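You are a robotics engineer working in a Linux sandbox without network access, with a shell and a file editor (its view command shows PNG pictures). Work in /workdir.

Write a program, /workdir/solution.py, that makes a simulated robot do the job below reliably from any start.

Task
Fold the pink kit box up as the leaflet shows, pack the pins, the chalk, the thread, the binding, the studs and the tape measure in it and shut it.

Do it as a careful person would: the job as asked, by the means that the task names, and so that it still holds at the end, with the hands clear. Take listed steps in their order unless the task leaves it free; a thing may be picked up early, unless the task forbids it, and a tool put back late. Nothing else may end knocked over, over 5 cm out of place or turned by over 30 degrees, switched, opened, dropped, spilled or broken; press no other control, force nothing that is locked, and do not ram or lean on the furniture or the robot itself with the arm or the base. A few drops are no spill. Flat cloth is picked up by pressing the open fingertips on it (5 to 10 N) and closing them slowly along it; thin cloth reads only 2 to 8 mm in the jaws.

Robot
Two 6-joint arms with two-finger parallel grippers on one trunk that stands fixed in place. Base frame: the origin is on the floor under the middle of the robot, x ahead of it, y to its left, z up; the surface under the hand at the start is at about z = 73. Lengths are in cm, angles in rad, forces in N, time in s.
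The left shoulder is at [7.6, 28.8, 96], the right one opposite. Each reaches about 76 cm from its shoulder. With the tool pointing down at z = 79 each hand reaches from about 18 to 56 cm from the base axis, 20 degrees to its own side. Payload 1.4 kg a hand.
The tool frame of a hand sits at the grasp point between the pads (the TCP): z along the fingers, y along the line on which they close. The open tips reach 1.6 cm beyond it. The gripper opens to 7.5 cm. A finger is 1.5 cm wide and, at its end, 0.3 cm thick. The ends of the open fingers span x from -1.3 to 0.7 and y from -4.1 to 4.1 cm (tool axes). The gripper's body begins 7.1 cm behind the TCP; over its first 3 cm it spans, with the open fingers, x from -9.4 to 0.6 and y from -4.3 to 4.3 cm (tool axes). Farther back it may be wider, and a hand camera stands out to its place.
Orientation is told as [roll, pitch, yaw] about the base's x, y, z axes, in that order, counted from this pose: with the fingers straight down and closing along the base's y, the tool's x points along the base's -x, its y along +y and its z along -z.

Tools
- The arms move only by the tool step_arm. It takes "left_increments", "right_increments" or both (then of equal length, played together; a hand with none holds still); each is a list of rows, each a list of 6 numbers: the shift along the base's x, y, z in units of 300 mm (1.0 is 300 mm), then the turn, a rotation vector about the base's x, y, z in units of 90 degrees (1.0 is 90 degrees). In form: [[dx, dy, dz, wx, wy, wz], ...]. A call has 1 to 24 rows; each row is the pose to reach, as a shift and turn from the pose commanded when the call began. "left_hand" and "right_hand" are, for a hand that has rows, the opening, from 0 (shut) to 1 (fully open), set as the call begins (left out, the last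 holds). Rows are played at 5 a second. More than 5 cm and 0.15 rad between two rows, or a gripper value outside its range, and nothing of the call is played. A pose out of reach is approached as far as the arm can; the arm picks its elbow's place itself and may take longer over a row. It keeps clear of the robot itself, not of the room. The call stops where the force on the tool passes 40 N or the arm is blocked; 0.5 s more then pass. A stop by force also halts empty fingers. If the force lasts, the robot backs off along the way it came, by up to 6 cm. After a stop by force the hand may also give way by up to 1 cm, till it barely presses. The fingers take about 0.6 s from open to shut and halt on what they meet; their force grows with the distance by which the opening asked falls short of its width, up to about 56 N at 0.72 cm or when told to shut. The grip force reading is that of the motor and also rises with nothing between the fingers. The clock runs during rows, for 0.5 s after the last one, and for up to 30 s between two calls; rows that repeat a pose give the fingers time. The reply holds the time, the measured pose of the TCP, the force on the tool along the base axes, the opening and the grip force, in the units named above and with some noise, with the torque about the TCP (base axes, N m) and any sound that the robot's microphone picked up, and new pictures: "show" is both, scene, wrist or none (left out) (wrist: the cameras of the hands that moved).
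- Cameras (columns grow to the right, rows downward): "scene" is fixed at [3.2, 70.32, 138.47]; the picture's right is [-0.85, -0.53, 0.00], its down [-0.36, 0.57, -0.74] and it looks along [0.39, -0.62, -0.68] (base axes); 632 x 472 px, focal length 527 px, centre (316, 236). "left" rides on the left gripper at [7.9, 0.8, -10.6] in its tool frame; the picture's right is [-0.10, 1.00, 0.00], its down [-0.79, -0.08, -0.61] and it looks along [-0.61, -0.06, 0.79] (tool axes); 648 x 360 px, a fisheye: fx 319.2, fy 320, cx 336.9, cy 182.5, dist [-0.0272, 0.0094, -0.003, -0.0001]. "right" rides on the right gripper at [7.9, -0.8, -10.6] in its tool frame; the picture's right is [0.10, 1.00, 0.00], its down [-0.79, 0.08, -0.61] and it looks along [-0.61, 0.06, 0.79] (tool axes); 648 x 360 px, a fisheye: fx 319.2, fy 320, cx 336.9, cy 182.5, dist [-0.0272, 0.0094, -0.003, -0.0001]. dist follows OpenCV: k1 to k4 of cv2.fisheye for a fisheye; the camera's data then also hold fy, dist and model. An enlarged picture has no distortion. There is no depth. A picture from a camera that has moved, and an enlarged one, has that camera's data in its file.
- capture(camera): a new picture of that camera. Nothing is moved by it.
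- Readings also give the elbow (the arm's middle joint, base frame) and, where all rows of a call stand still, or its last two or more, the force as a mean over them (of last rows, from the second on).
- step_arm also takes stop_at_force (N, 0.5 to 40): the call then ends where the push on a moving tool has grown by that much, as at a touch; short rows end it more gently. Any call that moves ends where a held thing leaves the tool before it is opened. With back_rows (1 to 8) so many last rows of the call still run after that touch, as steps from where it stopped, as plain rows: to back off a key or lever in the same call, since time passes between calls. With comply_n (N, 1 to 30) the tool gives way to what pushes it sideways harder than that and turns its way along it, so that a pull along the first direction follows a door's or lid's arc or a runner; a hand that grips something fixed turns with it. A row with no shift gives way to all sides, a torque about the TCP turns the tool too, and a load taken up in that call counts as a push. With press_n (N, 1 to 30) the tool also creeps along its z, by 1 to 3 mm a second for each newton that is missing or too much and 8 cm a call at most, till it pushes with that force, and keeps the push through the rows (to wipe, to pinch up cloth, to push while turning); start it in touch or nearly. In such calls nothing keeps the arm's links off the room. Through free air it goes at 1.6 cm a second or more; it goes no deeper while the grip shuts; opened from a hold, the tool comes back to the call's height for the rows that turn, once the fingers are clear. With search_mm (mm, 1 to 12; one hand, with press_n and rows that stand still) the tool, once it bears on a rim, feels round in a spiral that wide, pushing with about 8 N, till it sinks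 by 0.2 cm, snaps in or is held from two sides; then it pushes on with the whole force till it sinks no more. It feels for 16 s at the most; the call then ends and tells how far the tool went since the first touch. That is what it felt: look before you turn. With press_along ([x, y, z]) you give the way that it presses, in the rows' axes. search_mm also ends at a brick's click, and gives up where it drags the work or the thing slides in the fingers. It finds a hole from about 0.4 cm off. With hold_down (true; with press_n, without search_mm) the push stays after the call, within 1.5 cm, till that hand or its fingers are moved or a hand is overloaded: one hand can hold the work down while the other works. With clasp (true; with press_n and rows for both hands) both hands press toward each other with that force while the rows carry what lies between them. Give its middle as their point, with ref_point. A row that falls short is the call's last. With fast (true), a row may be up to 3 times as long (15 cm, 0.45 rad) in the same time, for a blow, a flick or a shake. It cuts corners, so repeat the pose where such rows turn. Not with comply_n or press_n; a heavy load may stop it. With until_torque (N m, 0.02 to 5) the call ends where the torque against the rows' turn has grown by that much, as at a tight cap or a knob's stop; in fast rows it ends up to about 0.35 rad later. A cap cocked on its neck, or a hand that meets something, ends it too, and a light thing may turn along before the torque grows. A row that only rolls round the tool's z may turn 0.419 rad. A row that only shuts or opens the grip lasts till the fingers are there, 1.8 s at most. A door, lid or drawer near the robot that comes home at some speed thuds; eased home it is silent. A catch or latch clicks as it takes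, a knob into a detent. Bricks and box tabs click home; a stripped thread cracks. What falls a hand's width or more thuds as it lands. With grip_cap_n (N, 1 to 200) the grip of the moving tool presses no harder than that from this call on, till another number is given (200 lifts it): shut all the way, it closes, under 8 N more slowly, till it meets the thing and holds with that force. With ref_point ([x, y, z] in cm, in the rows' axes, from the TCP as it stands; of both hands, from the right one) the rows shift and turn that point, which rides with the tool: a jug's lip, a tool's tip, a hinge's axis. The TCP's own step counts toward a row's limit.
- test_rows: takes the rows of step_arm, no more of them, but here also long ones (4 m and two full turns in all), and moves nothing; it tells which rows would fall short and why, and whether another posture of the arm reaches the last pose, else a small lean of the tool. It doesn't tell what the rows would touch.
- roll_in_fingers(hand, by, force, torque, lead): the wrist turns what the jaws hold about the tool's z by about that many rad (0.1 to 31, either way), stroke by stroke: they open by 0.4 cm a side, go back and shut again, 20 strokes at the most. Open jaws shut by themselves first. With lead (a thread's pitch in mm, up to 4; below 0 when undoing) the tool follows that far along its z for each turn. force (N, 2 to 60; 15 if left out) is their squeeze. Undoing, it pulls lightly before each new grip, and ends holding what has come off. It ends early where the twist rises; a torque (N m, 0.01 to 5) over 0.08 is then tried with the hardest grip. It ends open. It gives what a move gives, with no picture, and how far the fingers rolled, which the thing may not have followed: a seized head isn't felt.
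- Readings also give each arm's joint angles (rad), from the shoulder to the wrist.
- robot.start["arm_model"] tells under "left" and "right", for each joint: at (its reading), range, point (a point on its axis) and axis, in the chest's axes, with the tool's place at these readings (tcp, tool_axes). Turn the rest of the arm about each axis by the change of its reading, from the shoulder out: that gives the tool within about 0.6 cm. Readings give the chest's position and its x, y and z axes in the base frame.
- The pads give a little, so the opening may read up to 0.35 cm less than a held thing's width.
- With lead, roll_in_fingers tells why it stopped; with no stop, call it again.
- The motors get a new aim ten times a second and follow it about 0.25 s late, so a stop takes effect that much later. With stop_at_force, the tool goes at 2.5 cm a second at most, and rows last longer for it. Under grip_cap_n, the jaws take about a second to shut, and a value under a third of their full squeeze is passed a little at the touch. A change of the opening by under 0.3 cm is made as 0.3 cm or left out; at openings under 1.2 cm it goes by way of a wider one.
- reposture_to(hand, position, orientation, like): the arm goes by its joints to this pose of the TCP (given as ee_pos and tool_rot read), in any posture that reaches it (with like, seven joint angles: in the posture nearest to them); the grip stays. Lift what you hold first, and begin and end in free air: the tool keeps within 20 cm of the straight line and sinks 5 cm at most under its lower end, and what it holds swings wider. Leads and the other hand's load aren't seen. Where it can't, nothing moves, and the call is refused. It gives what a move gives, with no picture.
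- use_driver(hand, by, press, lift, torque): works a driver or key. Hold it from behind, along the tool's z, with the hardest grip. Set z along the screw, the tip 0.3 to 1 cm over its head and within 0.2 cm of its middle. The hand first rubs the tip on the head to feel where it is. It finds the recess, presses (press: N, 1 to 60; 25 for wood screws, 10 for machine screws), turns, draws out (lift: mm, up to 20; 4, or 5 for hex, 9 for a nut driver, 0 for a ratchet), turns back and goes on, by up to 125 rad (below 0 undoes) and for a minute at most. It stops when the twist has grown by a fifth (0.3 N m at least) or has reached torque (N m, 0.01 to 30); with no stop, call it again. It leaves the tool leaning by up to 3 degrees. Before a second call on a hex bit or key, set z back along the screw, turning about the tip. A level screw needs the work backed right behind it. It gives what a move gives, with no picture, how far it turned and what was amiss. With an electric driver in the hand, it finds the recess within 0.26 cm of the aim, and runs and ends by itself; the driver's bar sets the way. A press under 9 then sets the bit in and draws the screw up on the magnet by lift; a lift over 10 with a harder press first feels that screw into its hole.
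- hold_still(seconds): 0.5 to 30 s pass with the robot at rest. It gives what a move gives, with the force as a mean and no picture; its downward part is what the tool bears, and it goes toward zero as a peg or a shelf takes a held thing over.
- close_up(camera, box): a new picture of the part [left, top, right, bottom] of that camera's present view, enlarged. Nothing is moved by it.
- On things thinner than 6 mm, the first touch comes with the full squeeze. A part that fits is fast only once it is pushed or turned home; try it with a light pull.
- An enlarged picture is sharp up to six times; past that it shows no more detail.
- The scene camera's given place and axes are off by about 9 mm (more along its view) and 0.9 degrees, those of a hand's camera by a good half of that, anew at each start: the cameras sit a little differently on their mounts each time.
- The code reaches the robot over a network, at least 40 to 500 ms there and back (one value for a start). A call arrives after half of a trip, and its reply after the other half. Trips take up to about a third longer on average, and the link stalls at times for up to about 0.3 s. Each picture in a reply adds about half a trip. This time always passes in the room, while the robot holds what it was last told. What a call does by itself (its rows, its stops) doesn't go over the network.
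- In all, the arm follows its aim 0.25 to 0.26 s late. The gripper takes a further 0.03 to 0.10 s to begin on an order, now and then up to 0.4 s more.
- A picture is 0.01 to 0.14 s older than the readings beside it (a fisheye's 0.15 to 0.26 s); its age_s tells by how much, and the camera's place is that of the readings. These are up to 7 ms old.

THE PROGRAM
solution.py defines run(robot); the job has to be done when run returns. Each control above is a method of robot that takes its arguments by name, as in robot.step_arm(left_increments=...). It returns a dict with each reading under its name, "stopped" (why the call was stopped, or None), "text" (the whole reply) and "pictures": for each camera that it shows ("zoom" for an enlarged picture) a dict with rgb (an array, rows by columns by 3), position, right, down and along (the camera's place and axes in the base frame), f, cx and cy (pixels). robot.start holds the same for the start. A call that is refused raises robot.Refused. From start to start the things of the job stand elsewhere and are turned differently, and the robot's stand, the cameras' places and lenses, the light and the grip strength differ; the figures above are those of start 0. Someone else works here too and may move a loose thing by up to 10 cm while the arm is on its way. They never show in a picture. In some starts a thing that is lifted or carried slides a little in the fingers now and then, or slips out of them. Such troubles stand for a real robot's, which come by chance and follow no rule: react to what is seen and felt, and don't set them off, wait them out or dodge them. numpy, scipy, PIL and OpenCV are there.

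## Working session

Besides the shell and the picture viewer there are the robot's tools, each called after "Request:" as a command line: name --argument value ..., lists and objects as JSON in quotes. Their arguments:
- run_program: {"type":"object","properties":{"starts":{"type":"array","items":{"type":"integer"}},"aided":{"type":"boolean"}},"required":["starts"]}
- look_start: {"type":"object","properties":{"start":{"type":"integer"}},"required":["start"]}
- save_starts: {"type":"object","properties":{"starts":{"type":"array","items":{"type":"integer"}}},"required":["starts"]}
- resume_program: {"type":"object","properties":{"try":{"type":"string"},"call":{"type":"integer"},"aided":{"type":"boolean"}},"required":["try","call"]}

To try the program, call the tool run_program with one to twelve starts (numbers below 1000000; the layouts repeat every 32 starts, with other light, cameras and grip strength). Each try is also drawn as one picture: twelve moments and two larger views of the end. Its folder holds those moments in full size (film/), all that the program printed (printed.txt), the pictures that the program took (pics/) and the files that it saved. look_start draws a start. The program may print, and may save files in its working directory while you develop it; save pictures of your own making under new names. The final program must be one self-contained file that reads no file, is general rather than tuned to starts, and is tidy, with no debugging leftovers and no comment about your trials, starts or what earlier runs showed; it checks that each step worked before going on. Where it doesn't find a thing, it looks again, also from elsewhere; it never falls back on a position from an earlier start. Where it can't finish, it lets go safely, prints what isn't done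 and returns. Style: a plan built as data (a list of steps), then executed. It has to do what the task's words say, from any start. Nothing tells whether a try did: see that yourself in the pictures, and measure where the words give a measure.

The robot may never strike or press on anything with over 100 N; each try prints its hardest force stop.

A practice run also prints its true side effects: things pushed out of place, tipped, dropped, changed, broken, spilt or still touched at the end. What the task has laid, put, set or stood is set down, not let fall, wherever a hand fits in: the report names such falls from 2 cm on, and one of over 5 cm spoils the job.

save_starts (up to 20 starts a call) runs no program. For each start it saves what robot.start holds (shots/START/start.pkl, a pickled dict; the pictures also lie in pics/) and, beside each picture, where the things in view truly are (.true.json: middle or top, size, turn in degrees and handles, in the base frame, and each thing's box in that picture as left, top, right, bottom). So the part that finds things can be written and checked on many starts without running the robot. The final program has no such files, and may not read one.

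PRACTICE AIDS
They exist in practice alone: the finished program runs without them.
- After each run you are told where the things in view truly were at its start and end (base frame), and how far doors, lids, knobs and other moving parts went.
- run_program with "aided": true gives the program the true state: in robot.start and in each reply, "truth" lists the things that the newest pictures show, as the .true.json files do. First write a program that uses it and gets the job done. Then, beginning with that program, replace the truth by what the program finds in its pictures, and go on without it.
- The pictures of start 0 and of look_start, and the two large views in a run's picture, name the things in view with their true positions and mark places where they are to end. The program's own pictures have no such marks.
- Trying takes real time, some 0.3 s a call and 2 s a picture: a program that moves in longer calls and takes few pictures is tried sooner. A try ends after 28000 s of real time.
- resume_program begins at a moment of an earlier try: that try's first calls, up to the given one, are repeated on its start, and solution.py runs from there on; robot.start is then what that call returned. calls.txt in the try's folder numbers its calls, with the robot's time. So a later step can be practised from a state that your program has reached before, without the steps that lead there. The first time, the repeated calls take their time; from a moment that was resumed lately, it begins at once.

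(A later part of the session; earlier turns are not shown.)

```bash
cd /workdir && cat src/k_plan.py; tail -30 runs/122_start171/detail.txt | cut -c1-250
```

```text
# ---------------------------------------------------------------- the job

class Bench(Site):
    """The site, with what is known of the things to pack."""

    def __init__(self, robot):
        super().__init__(robot)
        self.sights, self.load = [], None

    def foot_at(self, place):
        """The height above the table of what lies under a place."""
        if card_gap(self.belief.frames(), np.array([*place[:2], TABLE + CARD / 2])) < 0.1:
            return CARD
        return BOARD if self.room is None or lookup(self.room.to_board, place[None])[0] < 0 else 0

    def spot_thing(self, name, views, miss, within=14):
        """Note where these views show a thing, if any does; its yaw stays as near as it can to what it was."""
        fits = [fit for view in views for fit in find_thing(view, THINGS[name], self.foot_at)
                if fit[0] < miss and (name not in self.things or norm(fit[1][:2] - self.things[name][0][:2]) < within)]
        if not fits:
            return False
        _, spot, foot = min(fits, key=lambda fit: fit[0])
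        yaw = self.things[name][0][2] if name in self.things else 0
        self.things[name] = np.array([*spot[:2], yaw if THINGS[name].round else yaw + wrap(2 * (spot[2] - yaw)) / 2]), foot
        x, y, _ = carried(np.linalg.inv(self.frame), [(*spot[:2], TABLE)])[0]
        self.packed.pop(name, None)
        if abs(x) < 9.2 and abs(y) < 6.6:
            self.packed[name] = np.array([x, y, spot[2] - self.belief.spot[2]])
        return True

    def view(self, camera):
        shot = self.picture(camera)
        return self.belief.true_view(shot.view, shot.tool)

    def locate(self, name, hand, miss=0.3):
        """Measure where a thing and its near neighbours lie, and return whether the hand's camera shows it from where it is."""
        views = [self.view(hand)]
        if not self.spot_thing(name, views, miss):
            self.hunt(name)
            return False
        for other in THINGS:
            if other not in (name, *self.packed) and norm((self.things[other][0] - self.things[name][0])[:2]) < 8:
                self.spot_thing(other, views, 0.2)
        return True

    def hunt(self, name):
        """Look for a thing from above where it last was, then all over the table."""
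        targets = [self.things[name][0][:2]] if name in self.things else []
        for target in targets + [(x, y) for y in (-20, 0, 20, -35, 35) for x in (52, 32)]:
            hand = 'right' if target[1] < 5 else 'left'
            for _ in self.tour(hand, np.array(target), 1, (15,), 5):
                if self.spot_thing(name, [self.view(hand), self.view('scene')], 0.3, np.inf):
                    return
        raise Trouble(f'the {name} cannot be found')

    def viewpoints(self, hand, target, count, heights):
        """Poses, as unlike each other as may be, from which a hand's camera looks at a place on the table."""
        height, lean, azimuth, roll = np.array(list(product(heights, (0, 18, 36), range(0, 360, 45), range(0, 360, 30)))).T
        ahead = np.c_[polar(azimuth), 0 * azimuth]
        axes = axes_of(ahead * polar(lean)[:, 1:] - UP * polar(lean)[:, :1], -ahead) @ rot(UP, roll[:, None])
        eye, sight = axes @ (7.9, 0, -10.6), axes @ (-0.61, 0, 0.79)
        places = (*target, TABLE) - eye + sight * ((height + eye[:, 2]) / np.minimum(sight[:, 2], -0.1))[:, None]
        poses = pose(places, axes)[sight[:, 2] < -0.5]
        q = joints(hand, poses)
        poses = poses[(joint_room(q) > 0.15) & (abs(q[:, 0]) < 1.22) & (self.clearances(hand, poses).min(0) > 2.5)]
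        chosen, q = [], joints(hand, poses)
        novelty = -poses[:, 2, :3] @ (-0.61, 0, 0.79)
        for _ in range(min(count, len(poses))):
            chosen.append(novelty.argmax())
            novelty = norm(q[:, None] - q[chosen]).min(1)
        return poses[sorted(chosen, key=lambda k: q[k, 5])]

    def tour(self, hand, target, count, heights, floor):
        """Stop with the open hand at each viewpoint to which there is a free way."""
        self.park(OTHER[hand])
        for T in self.viewpoints(hand, target, count, heights):
            if self.flight(hand, T, floor)[0] > -1:
                self.fly(hand, T, JAWS, floor)
                yield

    def chart(self, *cameras):
        """Look at the box, and add the pictures to the map of the table and the things on it."""
        shots = [self.picture(camera) for camera in cameras]
        if not self.belief.spot.any():
            self.belief.expect_spot(self.search([self.belief], shots).belief.spot)
        self.see(shots)
        self.sights += [(self.belief.true_view(shot.view, shot.tool), shot.hidden) for shot in shots]
        for name in THINGS:
            self.spot_thing(name, [view for view, _ in self.sights[-len(shots):]], 0.2 if name in self.things else 0.5)
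        self.room = Room(self.sights, self.belief.frames(), np.array([spot[:2] for spot, _ in self.things.values()]))

    def learn_mount(self, hand):
        """Learn how a hand's camera sits, if the open fingers stand out well from what is behind them."""
        shot, trial = self.picture(hand), self.belief.copy()
        clear = trial.see_fingers(shot.view, shot.tool) > 0.68
        if clear:
            self.belief = trial
        return clear

    def survey(self):
        """Find everything, and learn the errors of the arms and cameras by viewing the flat blank from several sides."""
        unsure = [hand for hand in HANDS if not self.learn_mount(hand)]
        self.chart('scene', *HANDS)
        for hand in HANDS:
            self.park(hand)
        self.chart('scene')
        for hand in unsure:
            for _ in self.tour(hand, self.belief.spot[:2], 8, (13, 18), 6):
                if self.learn_mount(hand):
                    break
        for hand, y, count in (('right', 7, 4), ('left', -6, 3), ('left', 14, 3)):
            target = min(carried(self.frame, [(x, y + dy, 0) for x in (-6, 6) for dy in (-8, 8)])[:, :2],
                         key=lambda place: norm(place - SHOULDER[hand][:2]))
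            for _ in self.tour(hand, target, count, (9, 13), 4):
                self.chart(hand)
        for name in THINGS:
            if name not in self.things:
                self.hunt(name)

    def find_again(self, doubts):
        """Look at the box from high up with each hand in turn, and find it wherever it is."""
        shots = [self.picture(hand) for hand in HANDS for _ in self.tour(hand, self.belief.spot[:2], 2, (24, 28), 15)]
        self.park('right')
        self.see(shots + [self.picture('scene')], doubts)

    def retreat(self):
        """Put down what is carried, let go of the card and take both hands up and away, whichever can go first."""
        if self.load:
            self.load.put_back(self)
        for hand in 2 * HANDS:
            if not self.parked(hand):
                with suppress(Trouble):
                    here = Aim(self.tool(hand))
                    self.move(hand, [here], pace=2, width=max(3, self.width(hand) + 1), rest=2)
                    if self.clearances(hand, here.pose)[2:].min() < 2:
                        self.move(hand, [here.backed(4), here.backed(4).shifted(4 * UP)], pace=1.5)
                with suppress(Trouble):
                    self.park(hand)


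def lid_steps(sides, slack):
    """The steps that stand the lid's wings and flap up, with a slack on the angles that will do."""
    plan = []
    for side in sides:
        plan += [Prise(f'{side} wing', 1.0), Fold(f'{side} wing', 156, 87 - slack)]
    return plan + [Prise('lid flap', 1.0), Fold('lid flap', 102, 52 - slack)]


def make_plan(first, second):
    """The leaflet's steps, then the packing, then the lid; first and second name the two sides."""
    on_lid = tuple(product((0, 6, -6), (13, 20, 4)))
    at_the_ends, on_flap = ((0, -3), (0, 26), (7, 22), (-7, 22), (5, -3), (-5, -3)), ((7, 30), (-7, 30))
    plan = []
    for side in (first, second):
        plan += [Prise(f'{side} side', 1.2), Fold(f'{side} side', 146, 76)]
    plan += [Ear(f'{side} front ear', on_lid, 16) for side in (first, second)]
    plan += [Prise('inner wall', 0.4, 37), RaiseFront(), RollOver()]
    plan += [Ear(f'{side} back ear', at_the_ends + on_flap, 10) for side in (first, second)]
    plan += lid_steps((first, second), 0)
    # The back ears are checked once more while there is room in the box to overbend them.
    plan += [Ear(f'{side} back ear', at_the_ends, 10) for side in (first, second)]
    for name in THINGS:
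        plan += [Fetch(name), Pack(name)]
    # What has to fit into the tray is checked once more while the lid still lies flat.
    return plan + lid_steps((first, second), 8) + [SquareEars(), CreaseLid(), Shut()]


def prospect(rig, plan):
    """The worth of the best places at which to lift the plan's first side, and then to fold it."""
    trial, total = copy(rig), 0
    for k in (0, 1):
        spots, cost, _ = trial.routes(trial.handles())
        worth, spot = trial.best_spot(spots, cost, plan[k:2])
        if spot is None:
            return -np.inf
        total += worth
        trial.belief = trial.belief.supposing(plan[k].outcome)
        trial.belief.expect_spot(spots[spot])
    return total


def best_plan(rig):
    """The plan that begins with the side that is easier to get at; where neither is easy, more of the table is charted first."""
    plans = make_plan('left', 'right'), make_plan('right', 'left')
    prospects = [prospect(rig, plan) for plan in plans]
    if max(prospects) < -500:
        for target in ((16, 45), (14, 65)):
            for _ in rig.tour('left', np.array(target), 2, (15, 20), 6):
                rig.chart('left', 'scene')
        prospects = [prospect(rig, plan) for plan in plans]
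    return plans[np.argmax(prospects)]


def execute(rig, plan, at=0):
    """Do each step until it is seen to be done, going back to the one before if that has come undone."""
    while at < len(plan):
        step = plan[at]
        if step.done(rig):
            at += 1
        elif at and not plan[at - 1].done(rig):
            at -= 1
        elif rig.tries[step] == step.tries:
            return plan[at:]
        else:
            rig.tries[step] += 1
            rig.worked |= Counter(step.outcome)
            try:
                step.perform(rig, rig.prepare([later for later in plan[at:] if not later.done(rig)]))
            except Trouble as trouble:
                print(f'While {step}: {trouble}')
                if isinstance(trouble, Hindered):
                    rig.hindrances.append((step, rig.belief.spot))
                recover(rig, step)
    return []


def recover(rig, step):
    for _ in range(3):
        try:
            rig.retreat()
            rig.belief.loosen(0.7, 2, 4)
            rig.find_again(step.halfway)
            return
        except Trouble as trouble:
            print(f'While drawing back: {trouble}')


def run(robot):
    rig = Bench(robot)
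    try:
        rig.survey()
        left = execute(rig, best_plan(rig))
    except Trouble as trouble:
        left = [f'everything ({trouble})']
    with suppress(Trouble):
        rig.retreat()
    print('Not done: ' + ', '.join(map(str, left)) if left else 'The box is folded, packed and shut.')
1055 see l 0.98 (61,28,78) e[-0.7 -0.2  0.3]
1074 see l 0.98 (61,28,78) e[-0.8 -0.2  0.2] lw=34/36
1077 slide ('right side', -20) [  60.9   27.7 -281.8] [  60.9   19.7 -287.8]
1092 see l 0.78 !f2/21 (61,28,78) e[-0.6 -0.2  0.3]
1110 see ls 0.99 (61,20,73) e[-0.6 -0.1 -0.1] rs=91/90
1112 == 12 folding the left wing ([-10.2, 22.0], -1, -10) 1.3
1118 see l 0.84 !f5/11 (61,20,73) e[-0.6 -0.1 -0.2]
1161 see ls 0.98 (61,20,73) e[-0.7 -0.1  0. ] lw=94/93
1165 == 13 lifting the right wing ([10.2, 23.3], 1, 0) 1.9
1168 see l 0.98 (61,20,73) e[-0.7 -0.   0. ]
1188 see l 1.00 (61,20,73) e[-0.7  0.  -0.1] rw=17/19
1191 == 13 lifting the right wing ([10.2, 23.3], 1, 0) 1.8
1193 see l 0.97 (61,20,73) e[-0.8  0.  -0. ]
1214 see l 1.00 (61,20,73) e[-0.8  0.   0.3] rw=31/33
1217 == 14 folding the right wing ([10.2, 23.3], 1, -10) 1.9
1222 see l 0.95 (61,20,74) e[-0.7 -0.1  0.5]
1265 see ls 0.98 (61,20,74) e[-0.7 -0.2 -0.4] rw=95/94
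1268 slide ('right side', -20) [  61.2   20.1 -286.4] [  33.2   12.1 -358.4]
1284 see l 0.95 (61,20,74) e[-0.6 -0.3 -0.4]
1303 see ls 0.97 (33,12,2) e[-0.5 -0.1 -0.2]
1305 == 15 lifting the lid flap ([0.0, 28.2], 1, 0) 2.0
1313 see l 0.99 (33,12,2) e[-0.5  0.  -0.2]
1333 see l 0.88 (33,12,2) e[-0.6  0.  -0.3] lf=16/18
1336 == 15 lifting the lid flap ([0.0, 28.2], 1, 0) 2.0
1338 see l 0.99 (33,12,2) e[-0.6  0.  -0.3]
1358 see l 0.89 (33,12,2) e[-0.7  0.1 -0.3] lf=30/32
1361 == 16 folding the lid flap ([0.0, 28.2], 1, 0) 2.0
1366 see l 0.93 (33,12,2) e[-0.7 -0.  -0.2]
1407 see ls 0.86 !rw5/19 (34,11,2) e[-0.4 -0.5  0.1] lf=52/59
1412 == 20 packing the pins Hold(hand='right', pitch=0, turn=180, cant=0) 2.0
```

```bash
cd /workdir && sed -n 1760,1772p solution.py; cat src/h_steps.py
```

```text
            turning = [grasp.at(angle, 5) for angle in (90, (90 + self.to) / 2, self.to)]
            low = body_gap(stacked(turning), angles, CARD, BLANK).min()
            skip = [name for name in PANELS if rides_on(name, self.crease)] + [BLANK[self.crease].parent]
            if low > -0.1 and body_gap(stacked(grasp.aims() + turning), angles, CARD, skip).min() > 0.1:
                ways.append(Way(grasp, grasp.aims() + turning, drawback=drawback, card=fold(angles)))
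        return ways

    def perform(self, rig, way):
        rig.approach('left', way.choice.above(), 3.3, way)
        grasp = replace(way.choice, rest=rig.belief.angles[self.crease])
        rest = self.outcome[self.crease]
        grasp.take(rig)
        grasp.swing(rig, 90 - grasp.tilt, self.to)


# ---------------------------------------------------------------- folding the tray

class Step:
    """A step of the plan: it tells whether it is done, lists the ways to do it, and is performed in one of them."""
    tries = 5
    # The creases' angles that it brings about, and those that it may leave if it is broken off.
    outcome, halfway = {}, ()


def sections(crease, pitches):
    """The sections at which a flap may be worked, each with its drawback."""
    for pitch, share, facing in product(pitches, (0, 0.34, -0.34), (1, -1)):
        if share >= 0 or not pitch:
            yield Section.across(crease, facing, pitch, share * BLANK[crease].breadth), abs(pitch) / 100 + abs(share) / 6


def flat_points(*places):
    return [(x, y, CARD) for x, y in places]


@dataclass(frozen=True)
class Prise(Step):
    """Lift a flap off the table: one fingertip presses inside its crease, the other pushes its edge, and the hand rolls."""
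    crease: str
    inside: float
    roll: float = 42
    tries = 12
    PRESS = 20
    GAP = 1.42

    def __str__(self):
        return f'lifting the {self.crease}'

    @property
    def outcome(self):
        return {self.crease: 24}

    def done(self, rig):
        return rise(rig.belief.angles, self.crease) >= np.degrees(np.arcsin(self.GAP / BLANK[self.crease].length))

    def span(self, angle, roll=0):
        """The opening that reaches from the inner fingertip to the edge of the flap."""
        return self.inside * polar(roll)[0] + polar(angle - roll) @ (BLANK[self.crease].length, CARD / 2)

    def rolled(self, section, rest, roll, press):
        angle = roll + np.degrees(np.arcsin(polar(rest)[1] + self.inside * polar(roll)[1] / BLANK[self.crease].length))
        return section.tip((-self.inside, CARD), -roll, -self.span(angle, roll) / 2, (-0.15 * press, -press))

    def leaving(self, section):
        return section.tip((-self.inside - 1, 2), -self.roll, -3.4)

    @staticmethod
    def viewing(section):
        return section.tip((0, 6), -25)

    def ways(self, rig, angles):
        ways = []
        for section, drawback in sections(self.crease, (0,)):
            aims = [self.rolled(section, 0, roll, self.PRESS) for roll in (0, self.roll)]
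            if body_gap(stacked(aims), angles, 6.4).min() > 0.3:
                aims = [aims[0].backed(7), *aims, self.leaving(section), self.viewing(section)]
                ways.append(Way(section, aims, drawback=drawback, card=fold(angles)))
        return ways

    def perform(self, rig, way):
        section, rest = way.choice, max(0, rise(rig.belief.angles, self.crease))
        span = self.span(rest)
        width = min(JAWS, span + 1.3)
        landing = span - self.inside + 0.8 - width

        def level(u, v, width, press=0, pull=0):
            return section.tip((u, v), 2.5, -width / 2, (-pull, -press), -0.1 * width * (pull > 0))

        rig.approach('left', level(landing, 7, width), width, way)
        rig.follow('left', [level(landing, 1.4, width)], pace=2, free=True)
        rig.follow('left', [level(landing, CARD, width), level(landing, CARD, width, 8)], pace=0.5)
        rig.follow('left', [level(-self.inside, CARD, span, 8)], width=span - 0.05, cap=20, rest=2)
        rig.follow('left', [level(-self.inside, CARD, span, self.PRESS, 3)], pace=0.8, rest=0)
        rig.grip('left', span - 2.5, cap=8)
        rig.follow('left', [self.rolled(section, rest, roll, self.PRESS) for roll in np.linspace(0, self.roll, 8)])
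        rig.follow('left', [section.tip((-self.inside, CARD), -self.roll, -3.4, (0, -12))], width=6.8)
        rig.follow('left', [section.tip((-self.inside, CARD), -self.roll, -3.4), self.leaving(section), self.viewing(section)], pace=2, rest=2)
        own = rig.belief.angles[self.crease]
        rig.belief.expect({self.crease: own + 12}, 8)
        rig.look('left', doubts=[{self.crease: own}, {self.crease: own + 26}])


@dataclass(frozen=True)
class Fold(Step):
    """Take a lifted flap by its faces, and hold it overbent so that it springs back to the wanted angle."""
    crease: str
    to: float
    enough: float
    tries = 9
    KEPT = 0.58

    def __str__(self):
        return f'folding the {self.crease}'

    @property
    def outcome(self):
        return {self.crease: self.KEPT * self.to}

    def done(self, rig):
        return rig.belief.angles[self.crease] >= self.enough - rig.lenience(self)

    def ways(self, rig, angles):
        ways = []
        for section, drawback in sections(self.crease, PITCHES):
            grasp = Grasp(section, BLANK[self.crease].length, angles[self.crease])
            turning = [grasp.at(angle, 5) for angle in (90, (90 + self.to) / 2, self.to)]
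            low = body_gap(stacked(turning), angles, CARD, BLANK).min()
            skip = [name for name in PANELS if rides_on(name, self.crease)] + [BLANK[self.crease].parent]
            if low > -0.1 and body_gap(stacked(grasp.aims() + turning), angles, CARD, skip).min() > 0.1:
                ways.append(Way(grasp, grasp.aims() + turning, drawback=drawback, card=fold(angles)))
        return ways

    def perform(self, rig, way):
        rig.approach('left', way.choice.above(), 3.3, way)
        grasp = replace(way.choice, rest=rig.belief.angles[self.crease])
        rest = self.outcome[self.crease]
        grasp.take(rig)
        grasp.swing(rig, 90 - grasp.tilt, self.to)
        rig.wait(22)
        grasp.swing(rig, self.to, rest + 3)
        grasp.let_go(rig, rest + 3, rest)
        rig.belief.expect(self.outcome)
        rig.belief.expect({name: -7 for name in CREASES if BLANK[name].parent == self.crease}, 3)
        rig.belief.loosen(0.4, 1.5, 0)
        rig.look('left', 'scene', doubts=[{self.crease: grasp.rest}])


@dataclass(frozen=True)
class Ear(Step):
    """Take an ear from above and swing it in about its upright crease, while the other hand holds the box down."""
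    crease: str
    hold: tuple = ()
    press: float = 0
    tries = 6
    ENOUGH = 78

    def __str__(self):
        return f'turning in the {self.crease}'

    @property
    def outcome(self):
        return {self.crease: 88}

    def done(self, rig):
        return rig.belief.angles[self.crease] >= self.ENOUGH - rig.lenience(self)

    def at(self, angles, angle, facing):
        """With the camera toward the ear's free end (facing 1), the fingers' slope needs more room from the crease."""
        panel = BLANK[self.crease]
        up, out = X * np.sign(panel.hinge[0]), np.array((*panel.outward, 0))
        radius = panel.length - (1.3 if facing > 0 else 1.6)
        place = up * (HALF_LENGTH + 2.44 + TIP) + out * (abs(panel.hinge[1]) + radius)
        return Aim(pose(place, axes_of(-up, facing * out))).within(fold({**angles, self.crease: angle})[PANELS.index(self.crease)])

    def aims(self, angles, facing, to):
        aims = [self.at(angles, angle, facing) for angle in np.linspace(angles[self.crease], to, 4)]
        return [aims[0].backed(5), *aims, aims[2].backed(6)]

    def ways(self, rig, angles):
        return [Way((facing, to), self.aims(angles, facing, to), drawback=drawback, hold=flat_points(*self.hold))
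                for facing, to, drawback in ((-1, 155, 0), (1, 148, 0.3))]

    def turn(self, rig, facing, to, rest, seconds):
        """From above, take the ear, hold it bent to an angle for a while, and let go of it where it comes to rest."""
        angles = rig.belief.angles

        def swing(start, end):
            rig.follow('left', [self.at(angles, angle, facing) for angle in np.linspace(start, end, int(abs(end - start) / 6) + 2)])

        start = self.at(angles, angles[self.crease], facing)
        rig.follow('left', [start.backed(3)], pace=1.5, free=True)
        rig.follow('left', [start], pace=1)
        rig.grip('left', 0, cap=25, rest=5)
        rig.feel_card('the ear is not between the jaws')
        swing(angles[self.crease], to)
        rig.feel_card('the ear has slipped out')
        rig.wait(seconds)
        rig.belief.expect({self.crease: rest}, 8)
        swing(to, rest)
        rig.grip('left', 2.3)
        rig.follow('left', [self.at(angles, rest, facing).backed(6)], pace=2, rest=2)

    def perform(self, rig, way):
        facing, to = way.choice
        rig.hold_down(way, self.press)
        rig.approach('left', way.left[0], 3, way)
        rig.rehearse(way)
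        before, rest = rig.belief.angles[self.crease], Fold.KEPT * to
        self.turn(rig, facing, to, rest, 15)
        rig.lift_holder(way)
        rig.look('left', 'right', doubts=[{self.crease: before}, {self.crease: rest - 25}])


FLOOR_POINTS = flat_points((0, 2), (4, 2), (-4, 2), (0, 4.5), (4, 4.5), (-4, 4.5))


def roll_of(angles):
    """How far the inner wall is turned in from the front wall."""
    return angles['wall top'] + angles['inner wall']


@dataclass(frozen=True)
class RaiseFront(Step):
    """Take the lifted inner wall and draw the front wall upright by it."""
    outcome = {'front wall': 49, 'inner wall': 23}
    halfway = [outcome]

    def __str__(self):
        return 'raising the front wall'

    def done(self, rig):
        return rig.belief.angles['front wall'] >= 42 or roll_of(rig.belief.angles) > 70

    @staticmethod
    def at(grasp, wall, end, force):
        """The front wall and the gripped inner wall at these angles to the table."""
        tip = (-WALL - TOP, CARD / 2) + WALL * polar(wall) + TOP * polar((wall + end) / 2) + grasp.radius * polar(end)
        return grasp.section.tip(tip, 90 - end, force=force * polar(wall + 90))

    def ways(self, rig, angles):
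        ways = []
        for section, drawback in sections('inner wall', PITCHES[:5]):
            grasp = Grasp(section, INNER, rise(angles, 'inner wall'))
            aims = grasp.aims() + [self.at(grasp, 45, 75, 5), self.at(grasp, 90, 100, 5)]
            if body_gap(stacked(aims), angles, CARD, ['inner wall']).min() > 0.4:
                ways.append(Way(grasp, aims, drawback=drawback, hold=FLOOR_POINTS))
        return ways

    def perform(self, rig, way):
        rig.hold_down(way, 18)
        rig.approach('left', way.choice.above(), 3.3, way)
        rig.rehearse(way)
        grasp = replace(way.choice, rest=rise(rig.belief.angles, 'inner wall'))
        grasp.take(rig)
        rising = zip(np.linspace(0, 90, 12), np.linspace(90 - grasp.tilt, 100, 12), [0, 3] + [5] * 10)
        rig.follow('left', [self.at(grasp, *stage) for stage in rising])
        rig.wait(10)
        rig.follow('left', [self.at(grasp, *stage) for stage in np.linspace((90, 100, 5), (52, 72, 0), 6)])
        rig.grip('left', 3)
        rig.follow('left', [self.at(grasp, 52, 72, 0).backed(6)], pace=2, rest=2)
        rig.lift_holder(way)
        before = {crease: rig.belief.angles[crease] for crease in self.outcome}
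        rig.belief.expect(self.outcome, 8)
        rig.look('left', 'right', doubts=[before])


@dataclass(frozen=True)
class RollOver(Step):
    """Push the front wall up, roll the inner wall over it between the jaws, and press with the palm till its tabs click."""
    tries = 6
    outcome = {'front wall': 90, 'wall top': 80, 'inner wall': 100, 'left side': 89, 'right side': 89}
    SPRUNG = [{'front wall': wall, 'wall top': 39, 'inner wall': 73} for wall in (53, 35, 70)]
    halfway = [outcome, *SPRUNG]
    # The inner fingertip's u and v, the opening, the tilt, and the force along u and v.
    STROKE = ((7.5, 13, 3.9, 0, 0, 0), (7.5, 7.2, 3.9, 0, 0, 0), (4.5, 7.4, 3.9, 0, 0, 0), (2, 8, 3.9, 0, -2, 0), (0, 8, 3.9, 0, -3, 0),
              (-1.2, 7.6, 3.9, 0, -4, -2), (-2.1, 6.5, 3.9, 0, -2, -5), (-2.3, 5, 3.9, 0, 0, -6), (-2.3, 3.8, 3.4, 0, 0, -6))
    # The same for an inner wall that has been rolled in before: the outer finger brings the front wall up.
    GATHER = ((-2.7, 12, 7.2, 0, 0, 0), (-2.7, 6.5, 7.2, 0, 0, 0), (-2.7, 3.1, 7.2, 0, 0, 0), (-4.5, 3.8, 7.2, 5, 0, 0),
              (-4.6, 4.9, 6, 11, -2, 0), (-5.7, 5.5, 6, 15, -3, 0), (-3.8, 5, 4, 15, 0, 0), (-2.6, 3.9, 2.8, 0, 0, -4))
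    SQUEEZE = (-1.9, 3, 2.7, 0, 0, -6), (-1.3, 2.2, 1.9, 0, 0, -6), (-0.8, 2, 1, 0, 0, -3)
    # Under each of these forces of the palm the jaws ease and shut, so that the tabs slide over the floor into their slots.
    PRESSES = 26, 28, 30, 30, 33, 33, 35

    def __str__(self):
        return 'locking the inner wall'

    def done(self, rig):
        angles = rig.belief.angles
        return angles['front wall'] > 80 and rise(angles, 'inner wall') > 255

    @staticmethod
    def stroke(section, u, v, width, tilt, *force):
        return section.tip((u, v), tilt, -width / 2, force)

    @staticmethod
    def palm(section, v, pitch, press=0):
        aim = replace(section, pitch=pitch).tip((-TOP / 2, v), 0, force=(0, -press))
        return replace(aim, point=np.array([-9.4, 0, -6.6]))

    def ways(self, rig, angles):
        stages = (self.GATHER if roll_of(angles) > 99 else self.STROKE) + self.SQUEEZE
        return [Way((section, stages), [self.stroke(section, *stages[k]) for k in (0, 1, 5, -1)] + [self.palm(section, 1.5, 24, 35)],
                    hold=FLOOR_POINTS) for section in (Section.across('front wall', facing, 0, 5) for facing in (1, -1))]

    def perform(self, rig, way):
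        (section, stages), clicks = way.choice, rig.clicks
        rig.hold_down(way, 18)
        rig.approach('left', way.left[0], stages[0][2], way)
        rig.rehearse(way)
        rig.follow('left', [way.left[1]], pace=2, free=True)
        for width, run in groupby(stages[2:], lambda stage: stage[2]):
            rig.follow('left', [self.stroke(section, *stage) for stage in run], pace=0.9 if width > 3.5 else 0.4, width=width, cap=200, rest=2)
        rig.grip('left', 0, rest=5)
        rig.grip('left', 1.3)
        rig.follow('left', [self.palm(section, 2.6, 0), self.palm(section, 2.6, 24)])
        for press, width in product(self.PRESSES, (1.22, 0)):
            if rig.clicks < clicks + 2:
                with suppress(Halted):
                    rig.follow('left', [self.palm(section, 1.5, 24, press)], pace=0.5, width=width, rest=10)
        rig.follow('left', [self.palm(section, 2.5, 24)], pace=2)
        rig.grip('left', 3 if rig.clicks > clicks else JAWS)
        rig.follow('left', [self.palm(section, 9, 24), self.palm(section, 10, 0)], pace=2, rest=2)
        rig.lift_holder(way)
        rig.belief.expect(self.outcome, 4)
        rig.look('left', 'right', 'scene', doubts=[] if rig.clicks >= clicks + 2 else self.SPRUNG)
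```

```bash
cd /workdir && cat src/g_site.py
```

```text
# ---------------------------------------------------------------- hands on the card

@dataclass(frozen=True)
class Section:
    """An upright plane across a crease, in the box's frame: u runs outward from the origin, v up from the table.

    The jaws close within this plane, the camera is on one side of it, and the tool may be pitched out of it.
    """
    origin: tuple
    outward: tuple
    facing: int = 1
    pitch: float = 0

    @classmethod
    def across(cls, crease, facing, pitch=0, along=0.0):
        """At a crease of the flat blank, shifted along it toward the camera's side."""
        panel = BLANK[crease]
        return cls(tuple(panel.hinge + along * facing * np.array(panel.outward)[::-1] * (-1, 1)), panel.outward, facing, pitch)

    def vector(self, uv):
        return np.array((*self.outward, 0.0)) * uv[0] + UP * uv[1]

    def tip(self, uv, tilt, off=0.0, force=(0, 0), bearing=None):
        """The wrist tilted outward, and at uv the point between the fingertips, or that off cm farther out.

        The force acts there too, unless bearing says how far out it does.
        """
        axes = axes_of(self.vector(-polar(90 - tilt)), self.facing * np.cross(UP, self.vector((1, 0)))) @ rot(Y, self.pitch)
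        place = (*self.origin, 0) + self.vector(uv - off * polar(-tilt)) - TIP * axes[:, 2]
        outer = axes[:, 1] @ self.vector(polar(-tilt))
        return Aim(pose(place, axes), self.vector(force), np.array([0, outer * (off if bearing is None else bearing), TIP]))

    def grip(self, angle, radius, press=0):
        """Holding by its faces a flap that stands at this angle, and pressing its crease onto the table."""
        aim = self.tip((0, CARD / 2) + radius * polar(angle), 90 - angle, force=(0, -press))
        return replace(aim, point=((*self.origin, 0) - aim.pose[:3, 3]) @ aim.pose[:3, :3])


@dataclass(frozen=True)
class Grasp:
    """The left hand taking a flap of this length, at rest at this angle, by its faces."""
    section: Section
    length: float
    rest: float

    @property
    def tilt(self):
        return float(np.clip(66 - self.rest, 0, 40))

    @property
    def overlap(self):
        lowest = 0.45 + 0.75 * abs(np.sin(np.radians(self.section.pitch)))
        return min(2.2, (self.length * polar(self.rest)[1] - lowest) / polar(self.tilt)[0])

    @property
    def radius(self):
        return self.length - self.overlap - 0.3 * min(1, abs(90 - self.tilt - self.rest) / 28)

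    def scoop(self, out, width=3.3):
        """The outer finger reaching under the flap's edge, so far out from it."""
        tip = self.length * polar(self.rest) - self.overlap * polar(90 - self.tilt) + (0.15 + out, 0)
        return self.section.tip(tip, self.tilt, width / 2)

    def at(self, angle, press=0):
        return self.section.grip(angle, self.radius, press)

    def above(self):
        return self.scoop(1.1).backed(6)

    def aims(self):
        return [self.above(), self.scoop(1.1), self.at(90 - self.tilt, 4)]

    def take(self, rig):
        """From above, close the jaws on the flap."""
        if self.overlap < 0.4:
            raise Trouble('the flap lies too flat')
        rig.follow('left', [self.scoop(1.1).backed(3)], pace=1.5, width=3.3, free=True)
        rig.follow('left', [self.scoop(1.1), self.scoop(0.1)], pace=0.7)
        rig.follow('left', [self.scoop(0.1, 1.5)], width=1.5, cap=40)
        rig.follow('left', [self.at(90 - self.tilt)], pace=0.6, width=0, rest=4)
        rig.feel_card('the flap is not between the jaws')

    def swing(self, rig, start, end):
        rig.follow('left', [self.at(angle, 5) for angle in np.linspace(start, end, int(abs(end - start) / 6) + 2)])
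        rig.feel_card('the flap has slipped out')

    def let_go(self, rig, angle, rest):
        """Open as far as the flap springs back from this angle, and draw off it."""
        rig.follow('left', [self.at(angle)], pace=0.8)
        rig.grip('left', max(3, 2 * self.length * abs(polar(angle - rest)[1]) + 1.2), rest=3)
        rig.follow('left', [self.at(angle).backed(6)], pace=2, rest=2)


PITCHES = 0, 10, -10, 20, -20, 30, -30


# ---------------------------------------------------------------- where to work

EASY, FIT = 2.0, 0.7
# The share of an aim's force that must be reached; the right hand only holds down.
NEEDED = {'left': 1.0, 'right': 0.68}
LIFTED = 17


def merit(rating):
    """What it is worth, in terms of a route's cost, that the step at hand is rated so."""
    return np.where(rating > 0, np.interp(rating, (0, FIT, EASY), (-600, 0, 90)), -np.inf)


@dataclass(frozen=True)
class Way:
    """A way to do a step: its choice, the aims in the box's frame that the hands must reach, and its drawback.

    With points to hold, the right hand presses the box down at one of them, in a stance found for the purpose.
    With the poses of the card's panels, a wrist that comes low has to keep clear of them,
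    and they have to keep out of the room that is wanted: balls (x, y, z, radius) in the base frame.
    """
    choice: object
    left: list = ()
    right: list = ()
    drawback: float = 0
    hold: list = ()
    stance: Aim = None
    card: np.ndarray = None
    room: list = ()


class Site(Rig):
    """The rig, with the means to judge where the box should lie and to bring it there."""

    def __init__(self, robot):
        super().__init__(robot)
        self.tries, self.hindrances = Counter(), []

    def lenience(self, step):
        """The degrees by which a fold may fall short, once doing it again has not helped."""
        return 3 * max(0, self.tries[step] - 1)

    def balked(self, step, spots):
        """Whether an arm has been hindered in this step more than once with the box near each of the spots."""
        return sum(apart(spots, spot) < 6 for hindered, spot in self.hindrances if hindered == step) > 1

    def trunk_room(self, hand, q):
        """The gap to the trunk as the robot reckons it at these joint readings."""
        return trunk_gap(hand, twisted(chain(hand, q)[0], np.r_[-self.belief.x[SLOT[hand][10:13]], 0, 0, 0]))

    def ease(self, hand, aim):
        """How comfortably an arm takes up each of a stack of aims; below 0 it cannot."""
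        offsets = self.belief.x[SLOT[hand][:6]]
        q = joints(hand, aim.pose) - offsets
        ease = 10 * joint_room(q)
        near = ease > 0
        aim = replace(aim, pose=aim.pose[near], force=np.broadcast_to(aim.force, (len(near), 3))[near])
        limits = [ease[near], self.trunk_room(hand, q[near]) - 0.8, self.room_gap(balls(hand, aim.pose), BALLS[:, 3]) + 1]
        if aim.force.any():
            q, lean = aim.leaning(hand)
            limits += [10 * joint_room(q - offsets) + 0.7, self.trunk_room(hand, q - offsets) - 0.3, MAX_LEAN + 0.7 - NEEDED[hand] * lean]
        ease[near] = np.min(limits, 0)
        return ease

    def wrist_ease(self, hand, T, frames, card):
        """How well the wrist's motor clears the table, the surroundings and the card, with the box at each of the frames."""
        motor = motor_balls(hand, *chain(hand, joints(hand, T))[1:])
        local = carried(np.linalg.inv(frames), motor)
        gaps = np.minimum(card_gap(card, local), local[..., 2]).min(-1) - MOTOR
        return np.minimum(gaps - 0.5, self.room_gap(motor, MOTOR))

    def rate(self, way, frames, bar=0):
        """The least ease along a way, for the box lying at each of the frames; exact only where above the bar."""
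        rating = np.full(len(frames), EASY)
        if len(way.hold):
            rating = np.minimum(rating, (68 - norm((carried(frames, way.hold) - SHOULDER['right'])[..., :2]).min(-1)) / 4)
        if len(way.room):
            rating = np.minimum(rating, (card_gap(way.card, carried(np.linalg.inv(frames), way.room[:, :3])) - way.room[:, 3]).min(-1))
        for hand in HANDS:
            for aim in getattr(way, hand)[::-1]:
                alive = rating > bar
                if alive.any():
                    rating[alive] = np.minimum(rating[alive], self.ease(hand, aim.within(frames[alive])))
                    if way.card is not None and aim.pose[2, 2] > -0.75:
                        alive = rating > bar
                        rating[alive] = np.minimum(rating[alive], self.wrist_ease(hand, frames[alive] @ aim.pose, frames[alive], way.card))
        return rating

    def rate_best(self, ways, frames):
        """For each of the frames, the rating of the best of these ways, less its drawback; 0 if none will do."""
        best = np.zeros(len(frames))
        for way in ways:
            best = np.maximum(best, (1 - way.drawback) * self.rate(way, frames, best / (1 - way.drawback)))
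        return best

    def find_stance(self, way, angles, frame):
        """How well the right hand can hold the box down clear of the card and the left arm, and the aim for it."""
        which, swing, tilt, roll = np.array(list(product(range(len(way.hold)), range(-60, 61, 20), range(10, 60, 9),
                                                         range(-120, 121, 30)))).T
        tips = carried(frame, way.hold)[which]
        ahead = tips - SHOULDER['right']
        ahead = np.c_[polar(np.degrees(np.arctan2(ahead[:, 1], ahead[:, 0])) + swing), 0 * swing]
        axes = axes_of(ahead * polar(tilt)[:, 1:] - UP * polar(tilt)[:, :1], -ahead) @ rot(UP, roll[:, None])
        aim = Aim(pose(tips - TIP * axes[..., 2], axes), -14 * UP)
        rating = np.minimum(self.ease('right', aim), self.ease('right', aim.shifted(8 * UP)))
        for refused in self.refused:
            rating[norm(balls('right', aim.pose) - balls('right', refused)).max(-1) < 5] = 0
        alive = np.flatnonzero(rating > 0)
        poses = np.linalg.inv(frame) @ aim.pose
        rating[alive] = np.minimum(rating[alive], 1.3 * (body_gap(poses[alive], angles, 0) - 0.5))
        gap = np.where(rating > 0, 6.0, 0)
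        for left in way.left:
            alive = np.flatnonzero(gap > 0)
            pressing = chain('right', replace(aim, pose=aim.pose[alive]).command('right'))[0]
            gap[alive] = np.minimum(gap[alive], arms_gap('right', np.array([aim.pose[alive], pressing]), frame @ left.pose).min(0))
        rating = np.minimum(rating, gap / 2)
        best = np.argmax(np.minimum(rating, 1.3) + gap / 8 - tilt / 200 - 0.03 * which - 9 * (rating <= 0))
        return rating[best], Aim(poses[best])

    def choose(self, ways, frame):
        """The best of these ways for the box lying there, and its rating."""
        rated = [((1 - way.drawback) * self.rate(way, frame[None])[0], way) for way in ways]
        best = 0, None
        for rating, way in sorted(rated, key=lambda pair: -pair[0])[:3]:
            if rating > best[0] and len(way.hold):
                ease, stance = self.find_stance(way, self.belief.angles, frame)
                rating, way = min(rating, ease), replace(way, stance=stance)
            if rating > best[0]:
                best = rating, way
        return best

    def leeway(self, spots):
        """For the box at each of the spots: its gap to the surroundings, or its want of support."""
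        rim = rim_points(fold(self.belief.angles))
        hull = cv2.convexHull(rim[:, :2].astype(np.float32))[:, 0]
        outline = np.r_[rim[::20], np.c_[hull, 0 * hull[:, 0]]]
        floor = np.c_[np.r_[[(0, 0)], BLANK['floor'].outline], np.zeros(5)]
        strays = [norm(PLANE[..., :2] - spot[:2]) - 5 for name, (spot, foot) in self.things.items() if not foot and name not in self.packed]
        clear = np.min([self.room.to_board, self.room.to_tall, norm(PLANE[..., :2]) - 14, *strays], 0)
        return np.concatenate([np.minimum(lookup(clear, carried(frames, outline)).min(-1),
                                          (lookup(self.room.to_edge, carried(frames, floor)) - (7, -3, -3, -3, -3)).min(-1))
                               for frames in map(lying, np.array_split(spots, 40))])

    def approach(self, hand, aim, width, way):
        """Fly to an aim over the box and look from there; follow the box if it has moved."""
        if not self.arms[OTHER[hand]].aim.force.any():
            self.park(OTHER[hand])
        for _ in range(3):
            self.fly(hand, aim.within(self.frame).pose, width, floor=3)
            shift = self.look(hand)
            if shift > 1 and self.rate(way, self.frame[None])[0] <= 0:
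                raise Trouble('the box has moved out of reach')
            if shift < 2:
                return
        raise Trouble('the box does not lie still')

    def hold_down(self, way, force):
        """Press the box onto the table with the right hand's shut fingers."""
        self.approach('right', way.stance.shifted(8 * UP), 0, way)
        self.follow('right', [way.stance.shifted(3 * UP), way.stance.shifted(1.8 * UP)], pace=1.8, free=True)
        try:
            self.follow('right', [way.stance, replace(way.stance, force=-force * UP)], pace=0.5)
        except Halted:
            if norm((self.local('right') - way.stance.pose)[:3, 3]) > 3:
                raise
            self.move('right', [Aim(self.tool('right'), -0.75 * force * UP)], pace=0.5)

    def rehearse(self, way):
        """Ask the robot whether the left arm can go this way beside the right one."""
        aims = [replace(aim, pose=self.belief.read_tool('left', aim.pose)) for aim in (aim.within(self.frame) for aim in way.left)]
        commands = np.array([chain('left', aim.command('left'))[0] for aim in aims])
        if 'other arm' in self.call('test_rows', left_increments=as_rows(self.arms['left'].command, commands))['text']:
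            raise Hindered('the arms would meet')

    def lift_holder(self, way):
        """Lift the right hand off the card, as high as the left arm leaves room for."""
        aims = [way.stance.shifted(height * UP) for height in range(3, 9)]
        clear = arms_gap('right', self.frame @ stacked(aims[1:]), self.tool('left')) > 3
        self.follow('right', [way.stance, aims[clear.cumprod().sum()]], pace=2)

    def handles(self):
        """The ways to move the box: by a side that stands up, or else by the fingertips pressed on its floor."""
        angles, ways = self.belief.angles, []
        for side, facing, pitch in product(('left side', 'right side'), (1, -1), PITCHES):
            grasp = Grasp(Section.across(side, facing, pitch, 1), WALL, angles[side])
            if grasp.rest > LIFTED and body_gap(grasp.at(90).pose, angles, CARD, [side]) > 0.6:
                ways.append(Way((side, grasp), [grasp.at(90).backed(6), grasp.at(90)], drawback=abs(pitch) / 100))
        if max(angles['left side'], angles['right side']) < 45:
            for y, turn in product((-5, 5), range(0, 360, 90)):
                drag = Section((0, y), tuple(polar(turn))).tip((0, CARD), 0, force=(0, -9))
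                ways.append(Way(None, [drag.shifted(7 * UP), drag], drawback=0.5))
        return ways

    def routes(self, handles):
        """A grid of free spots, and the cheapest route to each: nodes count the spots unheld, then held by each handle."""
        here = self.belief.spot
        offsets = np.stack(np.meshgrid(np.arange(-40, 41, 2), np.arange(-60, 61, 2), np.arange(-180, 180, 6), indexing='ij'), -1)
        spots, away = here + offsets, norm(offsets * (1, 1, 0.4))
        inside = (away == 0) | (spots[..., 0] > 18) & (norm(spots[..., :2] - SHOULDER['left'][:2]) < 66)
        leeway = np.full(inside.shape, -np.inf)
        leeway[inside] = self.leeway(spots[inside])
        free = leeway > np.minimum(1.0, leeway[away == 0] - 0.8 + 0.15 * away)
        index = np.where(free, np.cumsum(free).reshape(free.shape) - 1, -1)
        spots, leeway, frames, count, start = spots[free], leeway[free], lying(spots[free]), free.sum(), index[away == 0][0]

        def links(starts, ends, efforts):
            return sparse.csr_matrix((efforts * np.ones(len(starts)), (starts, ends)), (count, count))

        moves = [m for m in product((-1, 0, 1), repeat=3) if m > (0, 0, 0)]
        padded = np.pad(np.pad(index, ((1, 1), (1, 1), (0, 0)), constant_values=-1), ((0, 0), (0, 0), (1, 1)), 'wrap')
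        pairs = [np.c_[np.arange(count), np.roll(padded, np.negative(m), (0, 1, 2))[1:-1, 1:-1, 1:-1][free],
                       np.full(count, round(10 * norm(np.array(m) * (2, 2, 1.5))))] for m in moves]
        a, b, length = np.concatenate([pair[pair[:, 1] >= 0] for pair in pairs], dtype=np.int32).T
        blocks = [[links([], [], 0)] * (len(handles) + 1) for _ in range(len(handles) + 1)]
        for layer, way in enumerate(handles, 1):
            ease = self.rate(way, frames)
            strain = 1 + 2 * way.drawback + 0.8 * np.maximum(0, 4.2 - leeway) ** 2 + np.maximum(0, 1.5 - ease)
            ok = (ease[a] > 0.4) & (ease[b] > 0.4) & (bool(way.choice) | (spots[a, 2] == spots[b, 2]))
            stops = np.flatnonzero(ease > 0.4)
            takes = stops[self.rate(Way(None, way.choice[1].aims() if way.choice else []), frames[stops]) > 0.25]
            slides = links(a[ok], b[ok], length[ok] / 40 * (strain[a[ok]] + strain[b[ok]]))
            blocks[layer][layer], blocks[layer][0] = slides + slides.T, links(stops, stops, 1)
            blocks[0][layer] = links(takes, takes, 60 if way.choice else 120)
        cost, came = dijkstra(sparse.bmat(blocks, 'csr'), indices=start, return_predecessors=True)
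        return spots, cost[:count] + 8 * np.maximum(0, 4 - leeway) + 20 * np.maximum(0, FRONT + 1 - spots[:, 0]), came

    def best_spot(self, spots, cost, steps):
        """The worth and number of the spot that suits the first of these steps, and as many of the next as may be."""
        frames, angles = lying(spots), self.belief.angles
        ways, alive = steps[0].ways(self, angles), np.flatnonzero(np.isfinite(cost))
        worth = np.full(len(spots), -np.inf)
        worth[alive] = -cost[alive] - 500 * self.balked(steps[0], spots[alive])
        for k, step in enumerate(steps[:6]):
            rating = self.rate_best(step.ways(self, angles), frames[alive])
            worth[alive] += np.interp(rating, (0, FIT, EASY), (0, 70, 90)) if k else merit(rating)
            alive, angles = alive[rating > 0.5 * FIT], {**angles, **step.outcome}
        best = -np.inf, None
        for _ in range(25):
            spot = worth.argmax()
            if worth[spot] <= best[0]:
                break
            with_holder = worth[spot] + merit(self.choose(ways, frames[spot])[0]) - merit(self.rate_best(ways, frames[[spot]])[0])
            if with_holder > best[0]:
                best = with_holder, spot
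            worth[norm(np.c_[spots[:, :2] - spots[spot, :2], wrap(spots[:, 2] - spots[spot, 2]) / 3]) < 5] = -np.inf
        return best

    def first_leg(self, steps):
        """The handle and the spots for the first part of the way to a better place, or nothing if there is none."""
        handles = self.handles()
        spots, cost, came = self.routes(handles)
        nodes = [self.best_spot(spots, cost, steps)[1]]
        if nodes[0] is None:
            raise Trouble('there is no place at which it can be done')
        while came[nodes[-1]] >= 0:
            nodes.append(came[nodes[-1]])
        layers, places = np.divmod(nodes[-2::-1], len(spots))
        if len(layers):
            path = spots[places[:layers.argmin()]]
            path[:, 2] = np.unwrap(path[:, 2], period=360)
            path[1:-1] = (path[:-2] + path[1:-1] + path[2:]) / 3
            return handles[layers[0] - 1], path

    def slide(self, handle, path):
        """Slide the box over the table through these spots."""
        planned = self.belief.spot.copy()
        side, grasp = handle.choice or (None, None)
        self.approach('left', grasp.above() if grasp else handle.left[0], 3.3 if grasp else 6, handle)
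        shift = self.belief.spot - planned
        if norm(shift * (1, 1, 0.3)) > 2:
            return
        frames = lying(path + np.linspace(1, 0, len(path))[:, None] * shift)
        if grasp:
            grasp = replace(grasp, rest=self.belief.angles[side])
            grasp.take(self)
            grasp.swing(self, 90 - grasp.tilt, 90)
            self.move('left', [grasp.at(90, 0.5).within(T) for T in frames], pace=2)
            self.belief.expect_spot(path[-1])
            self.belief.expect({side: max(grasp.rest, 50)}, 4)
            grasp.let_go(self, 90, self.belief.angles[side])
        else:
            above, drag = handle.left
            self.follow('left', [drag.shifted(1.2 * UP), drag.shifted(0), drag], pace=0.5)
            pulls = 4 * unit(np.diff(frames[:, :3, 3], axis=0))
            self.move('left', [replace(drag.within(T), force=drag.force + pull) for T, pull in zip(frames[1:], pulls)], pace=1, rest=2)
            self.belief.expect_spot(path[-1], 2)
            self.follow('left', [drag.shifted(0), above], pace=1.5)
        self.look('left', 'scene')

    def prepare(self, steps):
        """Bring the box to where the first of these steps can be done, and return the way to do it."""
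        for _ in range(7):
            rating, way = self.choose(steps[0].ways(self, self.belief.angles), self.frame)
            leg = (rating < FIT or self.balked(steps[0], self.belief.spot)) and self.first_leg(steps)
            if not leg:
                break
            self.slide(*leg)
        if way is None:
            raise Trouble('the box does not lie where it can be worked on')
        return way
```

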